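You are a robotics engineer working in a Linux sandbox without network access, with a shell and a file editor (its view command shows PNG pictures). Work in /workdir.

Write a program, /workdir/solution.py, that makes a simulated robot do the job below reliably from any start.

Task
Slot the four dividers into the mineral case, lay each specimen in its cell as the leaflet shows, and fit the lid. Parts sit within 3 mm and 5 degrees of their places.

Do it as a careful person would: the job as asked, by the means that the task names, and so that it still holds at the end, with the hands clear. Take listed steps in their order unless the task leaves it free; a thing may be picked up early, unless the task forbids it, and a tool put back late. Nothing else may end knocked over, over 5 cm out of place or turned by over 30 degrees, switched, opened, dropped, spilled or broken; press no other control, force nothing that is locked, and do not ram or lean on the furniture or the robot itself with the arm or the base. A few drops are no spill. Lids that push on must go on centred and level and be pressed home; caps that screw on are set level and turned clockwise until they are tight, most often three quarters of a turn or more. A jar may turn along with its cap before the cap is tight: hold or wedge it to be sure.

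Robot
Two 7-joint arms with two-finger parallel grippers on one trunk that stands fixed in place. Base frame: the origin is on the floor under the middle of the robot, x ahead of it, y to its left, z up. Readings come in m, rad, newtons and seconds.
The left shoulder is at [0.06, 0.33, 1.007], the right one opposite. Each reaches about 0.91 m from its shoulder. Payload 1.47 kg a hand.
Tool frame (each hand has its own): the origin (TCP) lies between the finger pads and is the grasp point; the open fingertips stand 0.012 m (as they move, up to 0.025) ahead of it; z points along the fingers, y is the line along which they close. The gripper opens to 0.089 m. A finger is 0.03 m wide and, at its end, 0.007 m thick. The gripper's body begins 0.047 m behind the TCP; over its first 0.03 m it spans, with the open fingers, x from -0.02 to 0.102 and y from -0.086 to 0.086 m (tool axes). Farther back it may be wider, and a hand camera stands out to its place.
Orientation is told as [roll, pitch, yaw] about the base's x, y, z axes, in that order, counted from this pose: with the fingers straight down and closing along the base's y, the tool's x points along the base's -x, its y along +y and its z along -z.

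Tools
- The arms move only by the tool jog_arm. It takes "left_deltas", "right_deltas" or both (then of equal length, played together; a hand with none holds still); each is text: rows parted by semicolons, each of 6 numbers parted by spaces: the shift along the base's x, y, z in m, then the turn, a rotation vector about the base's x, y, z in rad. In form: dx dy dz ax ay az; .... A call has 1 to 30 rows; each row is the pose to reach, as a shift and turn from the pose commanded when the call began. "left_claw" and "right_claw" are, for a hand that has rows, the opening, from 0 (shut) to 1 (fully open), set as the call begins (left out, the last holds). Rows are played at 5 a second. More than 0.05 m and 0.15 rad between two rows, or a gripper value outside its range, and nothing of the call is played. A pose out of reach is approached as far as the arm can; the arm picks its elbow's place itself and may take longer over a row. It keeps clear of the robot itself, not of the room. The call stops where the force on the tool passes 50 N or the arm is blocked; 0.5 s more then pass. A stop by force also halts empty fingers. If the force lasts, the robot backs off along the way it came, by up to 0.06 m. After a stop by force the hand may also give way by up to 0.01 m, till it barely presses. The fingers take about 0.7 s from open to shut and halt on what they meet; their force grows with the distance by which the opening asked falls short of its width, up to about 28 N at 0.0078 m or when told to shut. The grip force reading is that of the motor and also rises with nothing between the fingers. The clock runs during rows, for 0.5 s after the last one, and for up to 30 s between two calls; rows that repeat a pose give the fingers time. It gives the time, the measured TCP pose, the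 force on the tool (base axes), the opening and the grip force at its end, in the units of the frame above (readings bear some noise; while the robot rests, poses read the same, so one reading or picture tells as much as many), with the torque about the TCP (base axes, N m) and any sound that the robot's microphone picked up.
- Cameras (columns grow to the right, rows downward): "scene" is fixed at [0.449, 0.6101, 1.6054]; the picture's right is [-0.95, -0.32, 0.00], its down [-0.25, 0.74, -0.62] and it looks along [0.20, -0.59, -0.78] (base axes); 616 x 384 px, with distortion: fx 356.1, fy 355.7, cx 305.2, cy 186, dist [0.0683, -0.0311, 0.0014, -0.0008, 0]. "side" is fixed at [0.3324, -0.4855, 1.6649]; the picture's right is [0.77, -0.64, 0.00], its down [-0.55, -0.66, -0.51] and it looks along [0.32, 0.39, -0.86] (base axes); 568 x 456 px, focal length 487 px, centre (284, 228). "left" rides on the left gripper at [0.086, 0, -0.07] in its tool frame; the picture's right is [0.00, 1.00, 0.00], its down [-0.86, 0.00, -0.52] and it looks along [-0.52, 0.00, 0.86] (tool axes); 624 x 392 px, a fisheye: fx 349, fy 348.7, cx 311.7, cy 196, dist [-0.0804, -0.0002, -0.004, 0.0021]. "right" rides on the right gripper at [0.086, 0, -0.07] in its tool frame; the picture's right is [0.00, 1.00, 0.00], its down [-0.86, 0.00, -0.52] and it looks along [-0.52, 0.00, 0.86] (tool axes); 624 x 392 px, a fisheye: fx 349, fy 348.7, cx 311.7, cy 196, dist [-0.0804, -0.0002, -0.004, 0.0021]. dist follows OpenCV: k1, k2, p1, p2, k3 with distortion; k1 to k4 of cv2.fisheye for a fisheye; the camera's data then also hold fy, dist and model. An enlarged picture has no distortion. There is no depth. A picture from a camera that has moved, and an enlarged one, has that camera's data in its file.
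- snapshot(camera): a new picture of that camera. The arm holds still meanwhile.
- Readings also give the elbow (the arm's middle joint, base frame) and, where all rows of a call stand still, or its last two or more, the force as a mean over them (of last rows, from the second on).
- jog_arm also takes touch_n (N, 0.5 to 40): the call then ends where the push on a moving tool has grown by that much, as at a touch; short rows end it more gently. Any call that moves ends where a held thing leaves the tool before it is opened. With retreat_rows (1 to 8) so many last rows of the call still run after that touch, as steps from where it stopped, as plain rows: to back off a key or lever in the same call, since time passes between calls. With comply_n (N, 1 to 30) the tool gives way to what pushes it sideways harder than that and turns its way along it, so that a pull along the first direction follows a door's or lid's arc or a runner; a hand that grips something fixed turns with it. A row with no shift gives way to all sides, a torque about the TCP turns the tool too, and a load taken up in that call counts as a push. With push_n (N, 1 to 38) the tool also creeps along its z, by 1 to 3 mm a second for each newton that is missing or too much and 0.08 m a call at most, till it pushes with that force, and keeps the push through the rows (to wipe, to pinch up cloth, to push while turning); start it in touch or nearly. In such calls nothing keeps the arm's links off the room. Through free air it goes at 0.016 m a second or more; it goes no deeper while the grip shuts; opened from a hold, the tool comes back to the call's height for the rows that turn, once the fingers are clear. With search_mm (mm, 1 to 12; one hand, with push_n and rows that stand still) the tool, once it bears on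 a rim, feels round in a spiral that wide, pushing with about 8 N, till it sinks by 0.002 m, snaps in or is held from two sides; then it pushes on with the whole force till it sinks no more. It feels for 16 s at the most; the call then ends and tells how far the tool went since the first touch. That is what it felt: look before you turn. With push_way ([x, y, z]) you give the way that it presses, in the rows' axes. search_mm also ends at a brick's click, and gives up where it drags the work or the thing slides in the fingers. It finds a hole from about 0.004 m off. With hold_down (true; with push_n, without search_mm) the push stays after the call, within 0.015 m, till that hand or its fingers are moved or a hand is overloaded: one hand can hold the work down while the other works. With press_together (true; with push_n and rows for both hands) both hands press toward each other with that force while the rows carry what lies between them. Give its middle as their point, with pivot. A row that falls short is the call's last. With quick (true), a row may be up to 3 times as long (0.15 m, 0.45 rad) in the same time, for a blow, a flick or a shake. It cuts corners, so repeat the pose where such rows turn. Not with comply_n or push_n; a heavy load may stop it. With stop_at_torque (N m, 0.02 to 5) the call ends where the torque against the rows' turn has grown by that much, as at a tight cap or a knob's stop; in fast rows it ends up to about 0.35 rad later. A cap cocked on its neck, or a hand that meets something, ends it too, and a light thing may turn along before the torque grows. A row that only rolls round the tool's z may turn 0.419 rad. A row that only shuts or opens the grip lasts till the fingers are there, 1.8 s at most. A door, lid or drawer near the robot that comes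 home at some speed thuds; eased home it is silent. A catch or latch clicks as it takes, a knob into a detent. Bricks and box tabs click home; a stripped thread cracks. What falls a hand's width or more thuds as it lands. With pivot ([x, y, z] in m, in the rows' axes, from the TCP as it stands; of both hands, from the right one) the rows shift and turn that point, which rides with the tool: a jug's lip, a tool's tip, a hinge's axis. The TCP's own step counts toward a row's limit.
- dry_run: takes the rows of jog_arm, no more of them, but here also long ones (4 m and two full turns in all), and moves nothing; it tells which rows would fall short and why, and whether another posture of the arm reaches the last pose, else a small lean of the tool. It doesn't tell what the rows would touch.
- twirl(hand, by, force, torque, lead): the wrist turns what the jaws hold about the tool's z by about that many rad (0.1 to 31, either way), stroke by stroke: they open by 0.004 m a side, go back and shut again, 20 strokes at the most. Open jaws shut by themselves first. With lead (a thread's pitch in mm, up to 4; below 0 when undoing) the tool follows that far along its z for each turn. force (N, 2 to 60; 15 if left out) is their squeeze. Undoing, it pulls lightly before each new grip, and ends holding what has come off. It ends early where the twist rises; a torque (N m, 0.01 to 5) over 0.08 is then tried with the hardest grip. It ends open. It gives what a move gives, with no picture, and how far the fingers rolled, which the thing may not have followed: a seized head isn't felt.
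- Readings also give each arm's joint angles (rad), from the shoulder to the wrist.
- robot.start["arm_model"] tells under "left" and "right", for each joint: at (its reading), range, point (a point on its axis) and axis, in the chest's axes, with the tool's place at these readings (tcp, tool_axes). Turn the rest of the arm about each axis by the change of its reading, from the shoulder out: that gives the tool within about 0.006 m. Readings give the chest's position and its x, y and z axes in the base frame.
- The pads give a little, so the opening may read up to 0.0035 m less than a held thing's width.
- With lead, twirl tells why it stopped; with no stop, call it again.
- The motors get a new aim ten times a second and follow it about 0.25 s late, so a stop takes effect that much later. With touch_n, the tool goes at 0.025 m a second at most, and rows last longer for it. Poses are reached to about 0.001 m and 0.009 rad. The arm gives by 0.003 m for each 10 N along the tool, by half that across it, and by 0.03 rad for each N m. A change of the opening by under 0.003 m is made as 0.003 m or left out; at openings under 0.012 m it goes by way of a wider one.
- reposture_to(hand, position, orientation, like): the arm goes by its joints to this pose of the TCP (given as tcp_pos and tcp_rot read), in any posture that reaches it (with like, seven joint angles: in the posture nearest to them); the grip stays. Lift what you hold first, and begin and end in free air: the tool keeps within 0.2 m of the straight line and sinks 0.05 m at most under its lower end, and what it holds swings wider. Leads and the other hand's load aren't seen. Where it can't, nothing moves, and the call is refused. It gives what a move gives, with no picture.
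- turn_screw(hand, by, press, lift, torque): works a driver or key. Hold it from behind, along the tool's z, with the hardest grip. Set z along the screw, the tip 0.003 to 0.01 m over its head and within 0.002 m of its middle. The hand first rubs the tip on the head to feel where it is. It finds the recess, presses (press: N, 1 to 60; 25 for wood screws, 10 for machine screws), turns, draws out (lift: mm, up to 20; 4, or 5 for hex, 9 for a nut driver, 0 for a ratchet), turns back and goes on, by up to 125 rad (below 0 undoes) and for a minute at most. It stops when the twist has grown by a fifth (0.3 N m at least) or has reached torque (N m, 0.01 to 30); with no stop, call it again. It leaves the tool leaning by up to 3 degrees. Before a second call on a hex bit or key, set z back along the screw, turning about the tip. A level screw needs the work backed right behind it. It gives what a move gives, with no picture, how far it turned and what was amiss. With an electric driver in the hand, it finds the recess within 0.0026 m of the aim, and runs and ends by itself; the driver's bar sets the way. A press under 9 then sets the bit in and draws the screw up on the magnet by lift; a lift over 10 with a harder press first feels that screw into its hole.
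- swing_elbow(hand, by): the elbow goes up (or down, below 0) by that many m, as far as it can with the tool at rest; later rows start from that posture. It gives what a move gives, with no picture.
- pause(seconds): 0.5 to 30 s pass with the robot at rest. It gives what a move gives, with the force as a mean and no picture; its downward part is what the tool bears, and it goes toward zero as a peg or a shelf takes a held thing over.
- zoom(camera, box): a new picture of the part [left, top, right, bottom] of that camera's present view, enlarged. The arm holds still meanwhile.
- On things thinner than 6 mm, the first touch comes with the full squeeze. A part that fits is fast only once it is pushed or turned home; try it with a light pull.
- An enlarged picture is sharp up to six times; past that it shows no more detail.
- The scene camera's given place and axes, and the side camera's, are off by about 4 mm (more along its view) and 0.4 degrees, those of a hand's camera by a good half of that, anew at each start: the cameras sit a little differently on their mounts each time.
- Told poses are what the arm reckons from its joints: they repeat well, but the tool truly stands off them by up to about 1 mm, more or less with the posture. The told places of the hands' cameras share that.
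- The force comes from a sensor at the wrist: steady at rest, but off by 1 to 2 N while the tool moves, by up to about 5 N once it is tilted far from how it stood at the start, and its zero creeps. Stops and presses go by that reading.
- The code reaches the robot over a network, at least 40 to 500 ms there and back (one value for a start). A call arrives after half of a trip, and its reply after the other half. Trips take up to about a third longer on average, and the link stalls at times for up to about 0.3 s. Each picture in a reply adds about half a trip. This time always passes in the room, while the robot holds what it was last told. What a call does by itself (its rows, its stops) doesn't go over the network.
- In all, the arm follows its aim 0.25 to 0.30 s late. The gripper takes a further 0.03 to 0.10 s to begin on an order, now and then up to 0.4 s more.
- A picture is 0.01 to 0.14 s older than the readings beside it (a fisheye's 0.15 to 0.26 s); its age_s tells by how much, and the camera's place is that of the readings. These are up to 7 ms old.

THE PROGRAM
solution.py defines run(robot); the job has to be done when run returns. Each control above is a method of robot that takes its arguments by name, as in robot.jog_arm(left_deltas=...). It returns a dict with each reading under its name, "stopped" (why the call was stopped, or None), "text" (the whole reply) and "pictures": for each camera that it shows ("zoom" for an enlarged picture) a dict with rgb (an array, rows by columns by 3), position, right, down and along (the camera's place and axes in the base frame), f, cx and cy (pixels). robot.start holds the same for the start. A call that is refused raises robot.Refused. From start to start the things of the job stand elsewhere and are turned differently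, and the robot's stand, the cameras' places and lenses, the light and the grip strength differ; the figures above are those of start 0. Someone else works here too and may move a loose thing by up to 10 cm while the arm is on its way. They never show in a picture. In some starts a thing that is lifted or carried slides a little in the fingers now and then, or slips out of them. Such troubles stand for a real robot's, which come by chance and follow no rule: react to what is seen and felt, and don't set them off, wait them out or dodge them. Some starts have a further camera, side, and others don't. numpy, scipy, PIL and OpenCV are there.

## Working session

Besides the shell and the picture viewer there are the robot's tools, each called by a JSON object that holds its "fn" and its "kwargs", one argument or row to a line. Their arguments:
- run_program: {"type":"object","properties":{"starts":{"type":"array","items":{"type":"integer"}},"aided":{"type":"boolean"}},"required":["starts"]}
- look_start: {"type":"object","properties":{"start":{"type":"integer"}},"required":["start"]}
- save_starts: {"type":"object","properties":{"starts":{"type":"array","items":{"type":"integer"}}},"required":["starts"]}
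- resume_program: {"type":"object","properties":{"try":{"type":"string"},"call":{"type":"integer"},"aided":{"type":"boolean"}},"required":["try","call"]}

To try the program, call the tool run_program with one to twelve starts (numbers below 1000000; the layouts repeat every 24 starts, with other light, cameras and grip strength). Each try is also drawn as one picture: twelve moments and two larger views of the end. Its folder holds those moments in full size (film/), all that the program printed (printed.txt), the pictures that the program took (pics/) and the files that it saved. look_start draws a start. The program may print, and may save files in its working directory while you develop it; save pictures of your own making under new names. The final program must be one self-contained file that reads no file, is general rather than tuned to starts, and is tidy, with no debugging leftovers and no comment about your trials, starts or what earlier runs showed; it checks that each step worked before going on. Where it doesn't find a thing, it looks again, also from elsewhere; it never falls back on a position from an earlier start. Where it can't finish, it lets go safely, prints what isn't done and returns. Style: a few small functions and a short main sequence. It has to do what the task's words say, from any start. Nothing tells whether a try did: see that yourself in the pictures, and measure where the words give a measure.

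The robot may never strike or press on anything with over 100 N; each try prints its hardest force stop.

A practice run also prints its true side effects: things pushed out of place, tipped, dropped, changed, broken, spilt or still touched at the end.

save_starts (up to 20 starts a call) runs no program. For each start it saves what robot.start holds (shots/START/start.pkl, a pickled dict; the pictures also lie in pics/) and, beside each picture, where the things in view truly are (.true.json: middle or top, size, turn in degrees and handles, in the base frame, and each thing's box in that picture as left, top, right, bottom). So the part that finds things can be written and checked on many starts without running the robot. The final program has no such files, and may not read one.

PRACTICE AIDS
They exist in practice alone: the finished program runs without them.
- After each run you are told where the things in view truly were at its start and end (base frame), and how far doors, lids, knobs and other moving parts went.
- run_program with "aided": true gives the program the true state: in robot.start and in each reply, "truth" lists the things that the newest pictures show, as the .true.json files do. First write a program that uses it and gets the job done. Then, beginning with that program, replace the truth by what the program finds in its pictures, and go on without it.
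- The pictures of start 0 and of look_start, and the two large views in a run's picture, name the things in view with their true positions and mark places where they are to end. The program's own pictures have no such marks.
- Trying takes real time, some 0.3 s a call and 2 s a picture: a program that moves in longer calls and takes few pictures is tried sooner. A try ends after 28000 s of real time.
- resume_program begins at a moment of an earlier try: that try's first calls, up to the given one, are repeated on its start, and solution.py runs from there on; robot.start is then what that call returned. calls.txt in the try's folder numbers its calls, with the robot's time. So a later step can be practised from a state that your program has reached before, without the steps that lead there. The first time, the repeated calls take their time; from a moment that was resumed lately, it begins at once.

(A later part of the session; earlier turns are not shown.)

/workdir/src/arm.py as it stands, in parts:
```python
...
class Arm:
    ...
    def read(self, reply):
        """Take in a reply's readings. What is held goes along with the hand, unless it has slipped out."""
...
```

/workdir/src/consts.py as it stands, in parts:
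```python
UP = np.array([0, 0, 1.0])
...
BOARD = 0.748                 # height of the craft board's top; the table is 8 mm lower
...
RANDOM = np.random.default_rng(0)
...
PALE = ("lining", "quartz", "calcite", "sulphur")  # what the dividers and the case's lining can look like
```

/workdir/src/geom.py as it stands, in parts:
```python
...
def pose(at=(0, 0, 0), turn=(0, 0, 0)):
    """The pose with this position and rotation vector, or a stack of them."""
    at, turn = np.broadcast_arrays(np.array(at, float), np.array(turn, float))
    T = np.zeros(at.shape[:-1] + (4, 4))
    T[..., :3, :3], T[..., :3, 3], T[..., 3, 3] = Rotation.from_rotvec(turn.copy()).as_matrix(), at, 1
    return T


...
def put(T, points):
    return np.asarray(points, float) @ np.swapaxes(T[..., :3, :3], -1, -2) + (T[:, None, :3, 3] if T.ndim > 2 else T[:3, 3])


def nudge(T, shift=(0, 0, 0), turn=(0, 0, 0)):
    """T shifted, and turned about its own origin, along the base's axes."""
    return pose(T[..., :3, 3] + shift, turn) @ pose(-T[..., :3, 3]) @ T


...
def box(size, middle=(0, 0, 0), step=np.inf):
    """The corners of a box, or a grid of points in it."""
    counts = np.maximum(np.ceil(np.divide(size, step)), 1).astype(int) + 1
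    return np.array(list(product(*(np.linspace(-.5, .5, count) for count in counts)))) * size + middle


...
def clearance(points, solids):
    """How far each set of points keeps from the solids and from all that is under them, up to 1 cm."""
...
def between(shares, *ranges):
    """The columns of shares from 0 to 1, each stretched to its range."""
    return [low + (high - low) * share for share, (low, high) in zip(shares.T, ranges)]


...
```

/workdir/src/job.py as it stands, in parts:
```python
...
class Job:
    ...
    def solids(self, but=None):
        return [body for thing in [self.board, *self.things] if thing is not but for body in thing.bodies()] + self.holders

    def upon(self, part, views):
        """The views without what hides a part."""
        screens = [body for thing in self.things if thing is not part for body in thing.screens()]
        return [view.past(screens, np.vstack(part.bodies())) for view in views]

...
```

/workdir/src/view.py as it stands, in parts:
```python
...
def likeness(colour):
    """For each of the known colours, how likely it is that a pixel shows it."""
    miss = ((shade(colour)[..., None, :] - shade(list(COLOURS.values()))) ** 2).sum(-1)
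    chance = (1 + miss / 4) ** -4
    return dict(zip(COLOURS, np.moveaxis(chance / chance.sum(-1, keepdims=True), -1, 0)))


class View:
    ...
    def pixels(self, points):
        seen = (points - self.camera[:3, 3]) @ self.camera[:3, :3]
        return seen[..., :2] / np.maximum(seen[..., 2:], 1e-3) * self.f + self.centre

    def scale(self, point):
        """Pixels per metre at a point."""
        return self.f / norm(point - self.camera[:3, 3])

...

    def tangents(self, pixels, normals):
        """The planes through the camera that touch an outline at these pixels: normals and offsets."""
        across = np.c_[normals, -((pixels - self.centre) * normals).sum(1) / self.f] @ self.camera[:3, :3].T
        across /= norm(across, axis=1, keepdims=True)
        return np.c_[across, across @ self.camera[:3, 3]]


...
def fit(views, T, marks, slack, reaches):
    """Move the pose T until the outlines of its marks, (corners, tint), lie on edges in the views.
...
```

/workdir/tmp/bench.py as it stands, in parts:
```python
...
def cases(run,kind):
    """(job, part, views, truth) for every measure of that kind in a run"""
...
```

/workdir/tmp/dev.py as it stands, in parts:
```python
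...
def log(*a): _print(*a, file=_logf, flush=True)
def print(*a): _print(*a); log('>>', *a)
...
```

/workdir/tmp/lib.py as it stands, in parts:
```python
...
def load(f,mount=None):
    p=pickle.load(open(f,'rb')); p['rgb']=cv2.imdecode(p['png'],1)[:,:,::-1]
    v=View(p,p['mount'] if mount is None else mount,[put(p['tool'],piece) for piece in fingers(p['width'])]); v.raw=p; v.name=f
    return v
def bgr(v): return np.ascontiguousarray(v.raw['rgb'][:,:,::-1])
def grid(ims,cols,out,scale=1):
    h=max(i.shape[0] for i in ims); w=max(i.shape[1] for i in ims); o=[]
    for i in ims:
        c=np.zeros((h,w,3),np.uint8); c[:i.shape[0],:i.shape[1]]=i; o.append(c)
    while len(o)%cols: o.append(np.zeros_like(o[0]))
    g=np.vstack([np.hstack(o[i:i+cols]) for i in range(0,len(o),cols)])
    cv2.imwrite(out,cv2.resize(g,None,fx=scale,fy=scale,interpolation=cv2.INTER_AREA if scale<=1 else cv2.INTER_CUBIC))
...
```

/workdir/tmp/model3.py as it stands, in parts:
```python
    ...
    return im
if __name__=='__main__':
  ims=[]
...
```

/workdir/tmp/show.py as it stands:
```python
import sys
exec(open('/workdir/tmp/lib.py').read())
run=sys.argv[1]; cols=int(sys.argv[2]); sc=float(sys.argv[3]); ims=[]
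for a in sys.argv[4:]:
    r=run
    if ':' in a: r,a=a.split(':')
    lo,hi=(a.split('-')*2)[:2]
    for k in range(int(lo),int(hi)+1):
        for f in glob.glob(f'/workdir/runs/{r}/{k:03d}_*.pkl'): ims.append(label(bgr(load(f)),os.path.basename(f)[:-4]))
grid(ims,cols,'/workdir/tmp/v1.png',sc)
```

View /workdir/tmp/v1.png

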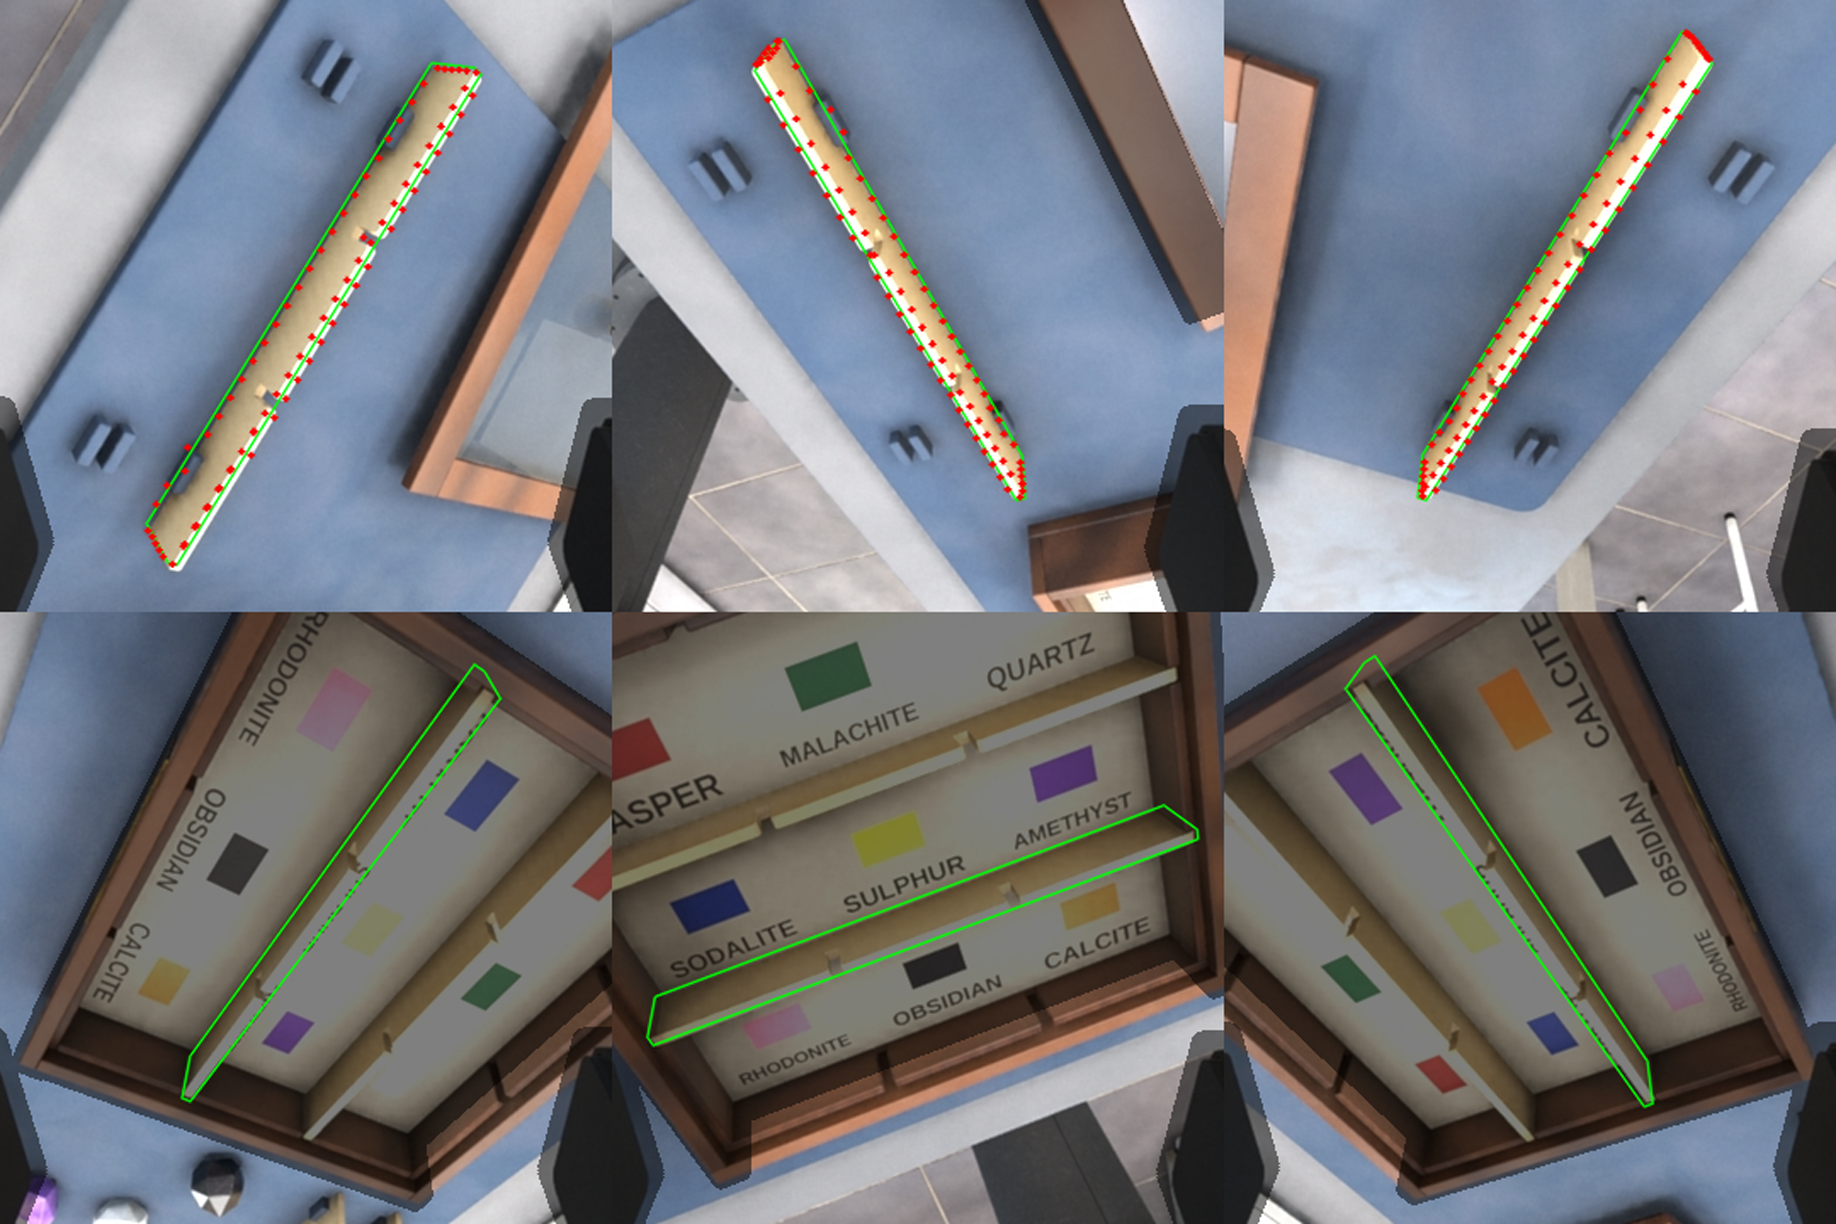

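```bash
cd /workdir && ls runs; grep -v '^   c' runs/014_start3/log.txt | grep -n 'MEASURE\|INSTALL' | cut -c1-170 | head -40; ls runs/014_start3/*.pkl | wc -l
```

```text
003_start9
004_start0
005_start0
006_start1
007_start1
008_start1
009_start0
010_start0
011_start1
011_start10
011_start11
011_start16
011_start2
011_start3
011_start4
011_start5
011_start6
011_start7
011_start8
011_start9
012_start0
012_start1
013_start0
014_start0
014_start3
015_start0
015_start2
16:MEASURE far long divider True [589.4 170.4 759.6] yaw -90.1 tilt 0.5 TRUE [0.59, 0.17, 0.76] yaw 0.0 tilt 0  (1s)
23:MEASURE far long divider False [704.7 -94.  813.8] yaw -90.1 tilt 0.1 TRUE [0.59, 0.168, 0.765] yaw 0.0 tilt 8 off [-0.8 -0.6 45.3] mm [ 0.   0.1 -0.3] deg (1s)
25:MEASURE far long divider True [588.8 168.6 766.7] yaw -89.5 tilt 14.4 TRUE [0.59, 0.168, 0.765] yaw 0.0 tilt 8  (1s)
56:MEASURE far long divider True [701.9 -96.8 782.3] yaw -88.9 tilt 16.0 TRUE [0.705, -0.09, 0.784] yaw -1.0 tilt 9 off [ 2.2 -3.  13.8] mm [-14.6   6.5   0.9] deg (1s)
87:MEASURE far long divider True [702.3 -94.2 783.4] yaw -88.7 tilt 16.9 TRUE [0.705, -0.087, 0.784] yaw 0.0 tilt 9 off [-0.6 -2.8 14.9] mm [-14.4   8.8   1.1] deg (1s)
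118:MEASURE far long divider True [702.4 -94.3 784.8] yaw -88.7 tilt 16.6 TRUE [0.705, -0.087, 0.784] yaw 0.0 tilt 9 off [-0.6 -2.6 16.3] mm [-14.1   8.8   1.1] deg (1s)
149:MEASURE far long divider True [702.5 -94.5 782.9] yaw -88.8 tilt 17.1 TRUE [0.705, -0.088, 0.784] yaw 0.0 tilt 9 off [-0.2 -2.7 14.4] mm [-14.7   8.8   0.9] deg (1s)
180:MEASURE far long divider True [702.1 -96.5 782.5] yaw -88.4 tilt 16.1 TRUE [0.705, -0.086, 0.784] yaw 0.0 tilt 9 off [ 1.8 -2.9 14. ] mm [-14.8   6.4   1.4] deg (1s)
211:MEASURE far long divider True [702.9 -91.6 783.7] yaw -88.7 tilt 16.8 TRUE [0.706, -0.084, 0.784] yaw 0.0 tilt 9 off [-3.  -2.2 15.2] mm [-14.2   8.9   1.1] deg (1s)
242:MEASURE far long divider True [702.1 -97.1 782.2] yaw -88.2 tilt 15.8 TRUE [0.705, -0.086, 0.784] yaw 0.0 tilt 9 off [ 2.1 -2.9 13.7] mm [-14.3   6.6   1.5] deg (1s)
249:MEASURE far long divider False [704.9 -94.4 814. ] yaw -89.6 tilt 0.1 TRUE [0.69, -0.09, 0.774] yaw -5.0 tilt 89 off [-0.3 -0.2 45.5] mm [ 0.  -0.1  0.1] deg (1s)
251:MEASURE far long divider True [ 866.9 -135.8  743.6] yaw 85.9 tilt 89.7 TRUE [0.69, -0.09, 0.774] yaw -5.0 tilt 89  (1s)
253:INSTALL far long divider False call 446 t 896 (47s)
256:MEASURE near long divider True [548.9 170.3 761. ] yaw -90.0 tilt 0.3 TRUE [0.549, 0.17, 0.76] yaw 0.0 tilt 0  (1s)
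263:MEASURE near long divider False [644.5 -95.  813.2] yaw -89.9 tilt 0.2 TRUE [0.635, -0.061, 0.786] yaw 0.0 tilt 10 off [ 1.  -0.2 44.7] mm [-0.   0.2  0.2] deg (1s)
265:MEASURE near long divider False [ 684. -494.  760.] yaw 0.0 tilt 0.0 TRUE [0.69, -0.09, 0.774] yaw -5.0 tilt 89  (1s)
267:MEASURE near long divider False [ 606. -452.  760.] yaw 75.0 tilt 0.0 TRUE [0.69, -0.09, 0.774] yaw -5.0 tilt 89  (1s)
269:MEASURE near long divider False [ 686. -494.  760.] yaw -3.0 tilt 0.0 TRUE [0.69, -0.09, 0.774] yaw -5.0 tilt 89  (1s)
271:MEASURE near long divider True [ 697.3 -491.5  737.8] yaw 0.2 tilt 24.9 TRUE [0.69, -0.09, 0.774] yaw -5.0 tilt 89  (1s)
273:INSTALL near long divider False call 519 t 1098 (42s)
276:MEASURE left short divider True [ 809.4 -359.7  760.6] yaw -89.7 tilt 0.8 TRUE [0.81, -0.36, 0.76] yaw 0.0 tilt 0  (1s)
307:MEASURE left short divider True [674.8 -77.7 782.2] yaw 0.4 tilt 89.2 TRUE [0.675, -0.078, 0.782] yaw 90.0 tilt 90 off [ -0.1 -15.7  13.7] mm [89.2  0.6  0.6] deg (1s
309:INSTALL left short divider False call 573 t 1214 (40s)
312:MEASURE right short divider True [ 767.2 -360.3  760.5] yaw -89.9 tilt 6.9 TRUE [0.768, -0.36, 0.76] yaw 0.0 tilt 0  (1s)
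343:MEASURE right short divider True [ 674.1 -132.5  782.3] yaw -0.5 tilt 5.2 TRUE [0.674, -0.13, 0.782] yaw 89.0 tilt 5 off [ 0.1 -2.6 13.8] mm [-5.1 -1.4 -0.1] deg (1s)
374:MEASURE right short divider True [ 675.5 -136.7  787.6] yaw -1.5 tilt 8.8 TRUE [0.675, -0.135, 0.787] yaw 89.0 tilt 9 off [ 1.7 -3.1 19.1] mm [-4.4 -7.6 -1. ] deg (1s
405:MEASURE right short divider True [ 674.4 -135.8  782.4] yaw 0.0 tilt 2.1 TRUE [0.674, -0.136, 0.782] yaw 90.0 tilt 2 off [ 0.3 -0.4 13.9] mm [ 1.9 -0.8  0.1] deg (1s)
436:MEASURE right short divider True [ 674.5 -135.9  782.6] yaw 0.2 tilt 0.9 TRUE [0.675, -0.136, 0.782] yaw 90.0 tilt 1 off [ 0.1 -0.2 14.1] mm [ 0.3 -0.9  0.1] deg (1s)
467:MEASURE right short divider True [ 678.5 -136.9  787.5] yaw 0.2 tilt 7.9 TRUE [0.678, -0.137, 0.787] yaw 90.0 tilt 8 off [ 1.6 -1.  19. ] mm [ 2.  -7.7 -0.2] deg (1s)
498:MEASURE right short divider True [ 676.7 -136.4  782. ] yaw 0.5 tilt 2.8 TRUE [0.677, -0.136, 0.782] yaw 90.0 tilt 3 off [-0.1 -0.7 13.5] mm [ 0.7 -2.7  0.1] deg (1s)
529:MEASURE right short divider True [ 678.8 -136.8  787.7] yaw 0.4 tilt 8.0 TRUE [0.679, -0.137, 0.787] yaw 90.0 tilt 8 off [ 0.8 -0.8 19.2] mm [ 2.2 -7.7 -0.1] deg (1s)
560:MEASURE right short divider True [ 678.6 -132.4  788.7] yaw 2.3 tilt 27.8 TRUE [0.679, -0.137, 0.786] yaw 90.0 tilt 7 off [-0.8  4.5 20.2] mm [27.  -6.5  1.5] deg (1s
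566:MEASURE right short divider True [ 677.8 -123.6  802.3] yaw 10.8 tilt 116.5 TRUE [0.679, -0.132, 0.786] yaw 90.0 tilt 7 off [-1.6 13.3 33.8] mm [116.5  -4.8   6.3] de
568:INSTALL right short divider False call 969 t 1925 (44s)
571:MEASURE quartz False [ 720.  -492.   758.5] yaw 0.0 tilt 0.0 TRUE [0.724, -0.497, 0.754] yaw -87.0 tilt 28  (1s)
573:MEASURE quartz True [ 723.8 -497.6  754.4] yaw -86.4 tilt 26.9 TRUE [0.724, -0.497, 0.754] yaw -87.0 tilt 28  (1s)
584:MEASURE quartz True [ 742.7 -171.   767.1] yaw 0.6 tilt 0.6 TRUE [0.743, -0.171, 0.767] yaw 1.0 tilt 0 off [-0.2 -0.9  0.1] mm [ 0.5 -0.2 -0.1] deg (1s)
585:INSTALL quartz True call 1016 t 2062 (6s)
587:MEASURE malachite True [ 560.9 -284.8  759.4] yaw 26.8 tilt 0.1 TRUE [0.561, -0.285, 0.759] yaw 27.0 tilt 0  (1s)
596:MEASURE malachite True [ 599.1 -262.5  759. ] yaw 0.7 tilt 0.6 TRUE [0.599, -0.262, 0.759] yaw 1.0 tilt 0  (1s)
566
```

```bash
cd /workdir && ls runs/014_start3/*meas*.pkl | sed 's/.*\///;s/.pkl//' | awk -F_ '{printf "%s:%s ",$1,substr($3,1,2)}' | cut -c1-1200; echo; sed -n 1,80p runs/014_start3/log.txt | grep -c .; grep -n 'left the\|SHORT' runs/014_start3/log.txt | grep -v 'force o' | cut -c1-60,150-420 | head
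```

```text
017:fa 018:fa 019:fa 021:fa 022:fa 023:fa 024:fa 031:fa 032:fa 033:fa 043:fa 044:fa 045:fa 046:fa 056:fa 057:fa 058:fa 059:fa 069:fa 070:fa 071:fa 072:fa 082:fa 083:fa 084:fa 085:fa 095:fa 096:fa 097:fa 098:fa 108:fa 109:fa 110:fa 111:fa 121:fa 122:fa 123:fa 124:fa 126:fa 127:fa 128:fa 129:fa 136:fa 137:fa 138:fa 139:ne 140:ne 141:ne 143:ne 144:ne 145:ne 146:ne 153:ne 154:ne 155:ne 156:ne 157:ne 158:ne 165:ne 166:ne 167:ne 168:ne 169:ne 170:ne 171:le 172:le 173:le 183:le 184:le 185:le 186:le 187:ri 188:ri 189:ri 199:ri 200:ri 201:ri 202:ri 212:ri 213:ri 214:ri 215:ri 225:ri 226:ri 227:ri 228:ri 238:ri 239:ri 240:ri 241:ri 251:ri 252:ri 253:ri 254:ri 264:ri 265:ri 266:ri 267:ri 277:ri 278:ri 279:ri 280:ri 290:ri 291:ri 292:ri 293:ri 295:ri 296:ri 297:ri 298:ri 299:qu 300:qu 301:qu 308:qu 309:qu 310:qu 314:qu 315:qu 316:qu 317:qu 318:ma 319:ma 320:ma 324:ma 325:ma 326:ma 330:ma 331:ma 332:ma 333:ja 334:ja 335:ja 339:ja 340:ja 341:ja 342:ja 346:ja 347:ja 348:ja 352:ja 353:ja 354:ja 355:ja 356:am 357:am 358:am 376:am 377:am 378:am 379:am 397:am 398:am 399:am 400:am 418:am 419:am 420:am 421:am 439:am 440:am 441:am 442:am 460:am 461:am 462:am 463:am 481:am 482:am 483:am 484:am 491:am 492

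80
65:   c52 t166 r 5 [0.5896 0.1653 0.8278] [ 1.57 -0.    0.17-0.764]  SHORT ['stopped in row 5 (right hand): the held thing left the tool; the commanded pose is now the measured one']
648:   c418 t824 r 5 [ 0.7048 -0.1067  0.8496] [ 1.57 -0.17 12, -1.335]  SHORT ['stopped in row 5 (right hand): the held thing left the tool; the commanded pose is now the measured one']
704:   c460 t945 l 17 [ 0.645  -0.0906  0.8316] [-1.57  0.  .107, -0.876]  SHORT ['stopped in row 17 (left hand): the held thing left the tool; the commanded pose is now the measured one']
```

```bash
cd /workdir && python3 tmp/show.py 014_start3 4 0.7 31-32 126-127 143-145 183-185 199-200
```

```text
(no output)
```

View /workdir/tmp/v1.png

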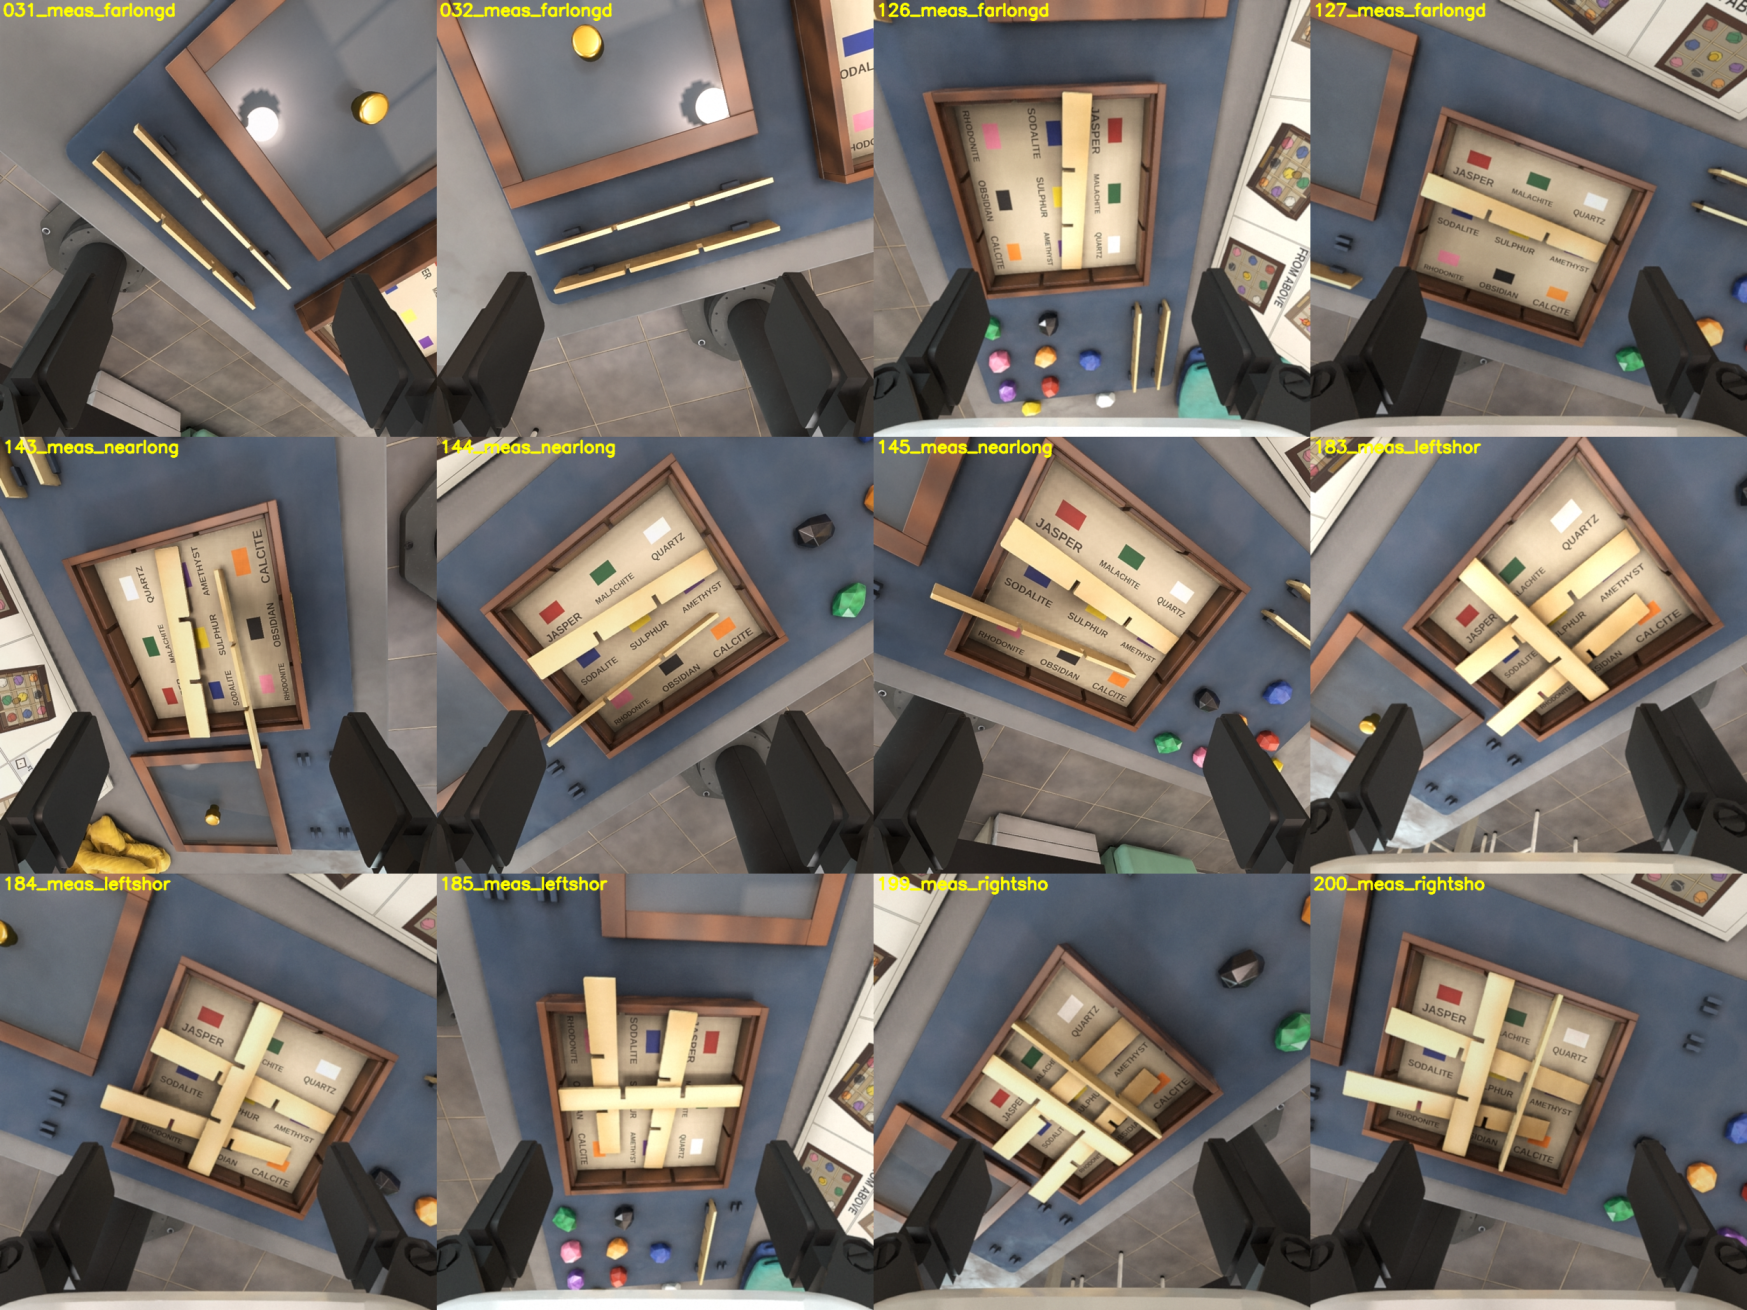

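```bash
cd /workdir && cat > tmp/b4.py <<'E'
exec(open('/workdir/tmp/bench.py').read())
ims=[]
for f in ['015_start2/036','015_start2/037','015_start2/029','014_start3/144','014_start3/185','015_start0/064']:
    v=load(glob.glob('/workdir/runs/'+f+'*')[0]); im=bgr(v)//2
    t0=time.time()
    for ch,col in ((2,(255,255,0)),):
        g=np.uint8(np.log(v.rgb[...,ch]+12)*80-195)
        segs=cv2.createLineSegmentDetector(cv2.LSD_REFINE_STD,0.8,0.6,1.0).detect(g)[0].reshape(-1,2,2)
        for s in segs:
            if norm(s[0]-s[1])>0.022*v.scale(v.raw['point']): cv2.line(im,*s.astype(int),col,1)
    print(time.time()-t0,v.scale(v.raw['point']))
    ims.append(im)
grid(ims,3,'tmp/v1.png',1)
E
python3 tmp/b4.py
```

```text
0.03668379783630371 1586.9048599799187
0.02907109260559082 1593.844681467331
0.02556467056274414 1595.520502410611
0.030698537826538086 1606.9171156568952
0.029657840728759766 1540.8091149562542
0.030499935150146484 1584.5994138169062
```

View /workdir/tmp/v1.png

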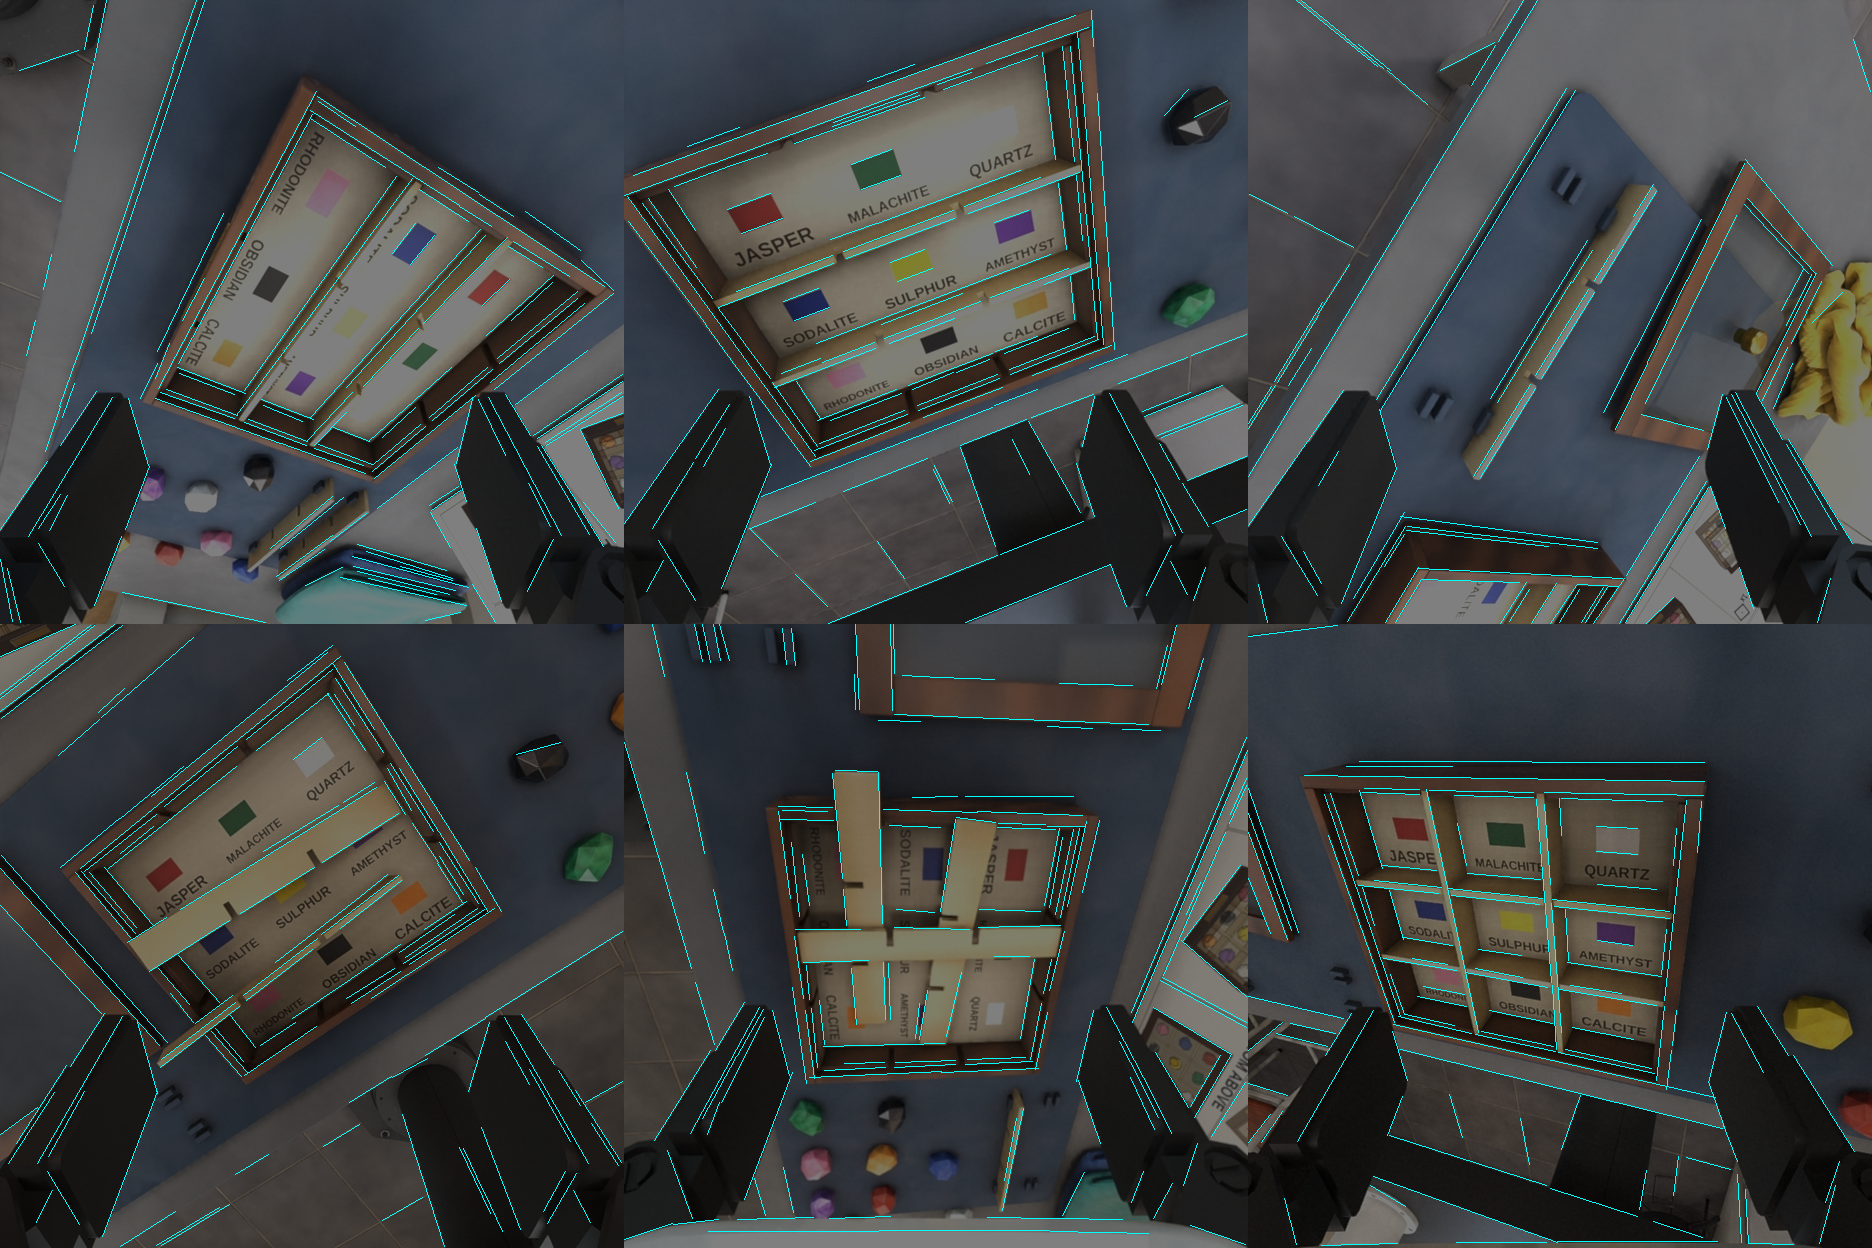

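```bash
cd /workdir && python3 - <<'E'
s=open('src/view.py').read()
s=s.replace('''    def tangents(self, pixels, normals):''','''    def line_gaps(self, point):
        """For each pixel, how far it is from a long straight edge, at the scale of things near a point."""
        blank, scale = np.ones_like(self.free), self.scale(point)
        for channel in (0, 2):
            lines = cv2.createLineSegmentDetector(quant=1.0).detect(np.uint8(80 * np.log(self.rgb[..., channel] + 12) - 195))[0]
            cv2.polylines(blank, [np.int32(16 * ends) for ends in lines.reshape(-1, 2, 2) if norm(ends[0] - ends[1]) > 0.02 * scale], False, 0, shift=4)
        return cv2.distanceTransform(blank, cv2.DIST_L2, 3) / scale

    def tangents(self, pixels, normals):''')
open('src/view.py','w').write(s)
E
cat > tmp/b5.py <<'E'
exec(open('/workdir/tmp/bench.py').read())
def sample(image,pixels,border):
    return cv2.remap(np.float32(image),np.float32(pixels),None,cv2.INTER_LINEAR,borderValue=border)
def search2(cost,size,count,rounds=10,keep=40,kids=15):
    tries = RANDOM.random((count, size))
    for _ in range(rounds):
        best = tries[np.argsort(cost(tries))[:keep]]
        steps = RANDOM.normal(size=(keep*kids, size)) * 10 ** RANDOM.uniform(-2.7, -0.7, (keep*kids, size))
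        tries = np.r_[best, np.clip(np.repeat(best, kids, 0) + steps, 0, 1)]
    return best[:1]
def guesses(self,views,solids):
    rails=box((self.length,0.004,0.024),step=(0.018,1,1)); core=box((0.8*self.length,0,0.016),step=(0.03,1,1))
    maps=[]
    for view in views:
        like=likeness(view.rgb[::3,::3]); pale=sum(like[n] for n in PALE)
        maps.append((np.where(view.free,1-np.exp(-view.line_gaps(self.pose[:3,3])/0.003),0.5),pale))
    level=pose([*self.pose[:2,3],BOARD],np.arctan2(self.pose[1,0],self.pose[0,0])*UP)
    def poses(shares,wide):
        *at,yaw,pitch,roll=between(shares,(-wide,wide),(-wide,wide),(-0.006,0.055),(-7*wide,7*wide),(-3*wide,3*wide),(-2,2))
        return level@pose(np.transpose(at),Rotation.from_euler('ZYX',np.c_[yaw,pitch,roll]).as_rotvec())
    def cost(T):
        total=np.clip(-100*(clearance(put(T,core),solids)+0.002),0,0.5)*len(views)
        for view,(gaps,pale) in zip(views,maps):
            shown=(put(inv(T),view.camera[None,:3,3])[...,1:]*rails[:,1:]>0).any(2)
            total+=np.average(sample(gaps,view.pixels(put(T,rails)),0.5),1,shown)
            total+=0.5*(1-sample(pale,view.pixels(put(T,core))/3,0.5).mean(1))
        return total/len(views)
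    out=[poses(search2(lambda s:cost(poses(s,w)),6,3000),w)[0] for w in (0.015,0.015,0.04,0.04,0.07,0.07)]
    return out,cost
def truth_of(tr,part,views,j):
    t=np.radians(tr.get('tilt') or 0); base=pose(tr['centre'],np.radians(tr['yaw']+180)*UP)
    if t>1.3: c=[base@pose(turn=(0,p,0))@pose(turn=(np.pi/2,0,0)) for p in np.arange(-.2,.21,.04)]
    else: c=[base@pose(turn=(0,t*np.cos(a),0))@pose(turn=(t*np.sin(a),0,0)) for a in np.arange(8)*np.pi/4]
    return max((fit(views,T,part.marks,(.001,.001,.001,.05,.02,.01),(.002,.001)) for T in c),key=lambda f:f[1])
def same(A,B,part):
    a,b=put(A,part.solids[0]),put(B,part.solids[0])
    return norm(a[:,None]-b,axis=2).min(1).max()
if __name__=='__main__':
  for run in sys.argv[1:]:
    for j,part,views,tr,n in cases(run,Divider):
        if run=='014_start3' and n not in (17,21,31,43,139,171,187,126,143,183,199,212,225,238,295): continue
        if n==126: tr=dict(centre=[0.69,-0.09,0.774],yaw=-95,tilt=89)
        truth=pose(tr['centre'],np.radians(tr['yaw']+180)*UP)
        if n not in (126,143): part.pose=nudge(truth,RANDOM.normal(size=3)*(0.003,0.003,0))
        v=j.upon(part,views); truth,ts=truth_of(tr,part,v,j); t0=time.time()
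        gs,cost=guesses(part,v,j.solids(part)); t1=time.time()-t0
        fits=[fit(v,T,part.marks,(0.005,0.002,0.002,0.1,0.02,0.02),(0.003,0.0015,0.001)) for T in gs]
        print(run,n,part.name[:6],'true s%.2f c%.2f |'%(ts,cost(truth[None])[0]),' '.join('[c%.2f s%.2f e%.0f>%.0f]'%(cost(g[None])[0],s,1e3*same(g,truth,part),1e3*same(T,truth,part)) for g,(T,s) in zip(gs,fits)),'%.1fs'%t1,flush=True)
E
python3 tmp/b5.py 015_start0 015_start2 014_start3
```

```text
015_start0 17 far lo true s0.90 c0.73 | [c0.32 s0.74 e15>14] [c0.35 s0.70 e13>12] [c0.38 s0.57 e15>15] [c0.34 s0.69 e13>12] [c0.43 s0.55 e13>12] [c0.37 s0.71 e16>15] 2.1s
015_start0 24 far lo true s0.90 c0.38 | [c0.36 s0.89 e8>8] [c0.34 s0.90 e7>7] [c0.37 s0.83 e11>11] [c0.36 s0.83 e12>11] [c0.40 s0.91 e2>2] [c0.40 s0.90 e8>7] 2.0s
015_start0 29 near l true s0.89 c0.74 | [c0.33 s0.65 e16>17] [c0.35 s0.66 e15>15] [c0.36 s0.64 e16>15] [c0.35 s0.68 e9>9] [c0.46 s0.57 e30>30] [c0.48 s0.63 e29>30] 2.0s
015_start0 36 near l true s0.89 c0.40 | [c0.35 s0.88 e5>5] [c0.36 s0.86 e5>5] [c0.38 s0.87 e7>7] [c0.40 s0.47 e11>10] [c0.39 s0.88 e7>6] [c0.38 s0.85 e4>4] 2.0s
015_start0 41 left s true s0.89 c0.67 | [c0.40 s0.61 e8>7] [c0.40 s0.61 e8>7] [c0.42 s0.55 e9>9] [c0.43 s0.61 e8>6] [c0.44 s0.59 e16>16] [c0.47 s0.59 e13>10] 1.8s
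015_start0 51 left s true s0.92 c0.51 | [c0.44 s0.67 e12>11] [c0.44 s0.69 e7>6] [c0.45 s0.58 e13>12] [c0.45 s0.61 e14>12] [c0.46 s0.60 e7>7] [c0.47 s0.67 e5>3] 1.9s
015_start0 56 right  true s0.90 c0.68 | [c0.41 s0.62 e9>9] [c0.41 s0.61 e10>9] [c0.41 s0.60 e9>9] [c0.44 s0.57 e10>9] [c0.43 s0.59 e10>9] [c0.46 s0.54 e14>13] 1.9s
015_start0 63 right  true s0.93 c0.40 | [c0.41 s0.69 e10>10] [c0.40 s0.90 e4>4] [c0.40 s0.67 e11>11] [c0.41 s0.93 e2>1] [c0.51 s0.44 e77>77] [c0.46 s0.42 e76>77] 1.8s
015_start2 17 far lo true s0.81 c0.72 | [c0.32 s0.71 e16>15] [c0.32 s0.72 e14>14] [c0.35 s0.69 e16>14] [c0.34 s0.71 e15>14] [c0.46 s0.57 e45>43] [c0.35 s0.65 e18>17] 1.9s
015_start2 24 far lo true s0.77 c0.38 | [c0.33 s0.75 e5>5] [c0.33 s0.75 e8>9] [c0.34 s0.76 e9>8] [c0.34 s0.76 e8>7] [c0.34 s0.76 e9>7] [c0.36 s0.77 e9>7] 2.0s
015_start2 29 near l true s0.59 c0.55 | [c0.39 s0.61 e12>12] [c0.39 s0.64 e12>11] [c0.39 s0.61 e12>12] [c0.43 s0.62 e10>10] [c0.43 s0.65 e8>9] [c0.43 s0.61 e13>12] 1.9s
015_start2 36 near l true s0.47 c0.59 | [c0.45 s0.54 e11>12] [c0.45 s0.54 e11>12] [c0.49 s0.60 e18>20] [c0.46 s0.46 e14>15] [c0.48 s0.54 e71>71] [c0.50 s0.46 e21>21] 1.9s
014_start3 17 far lo true s0.75 c0.60 | [c0.34 s0.72 e8>7] [c0.33 s0.71 e6>7] [c0.35 s0.70 e10>10] [c0.37 s0.70 e13>13] [c0.35 s0.55 e45>44] [c0.36 s0.69 e44>44] 1.8s
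```

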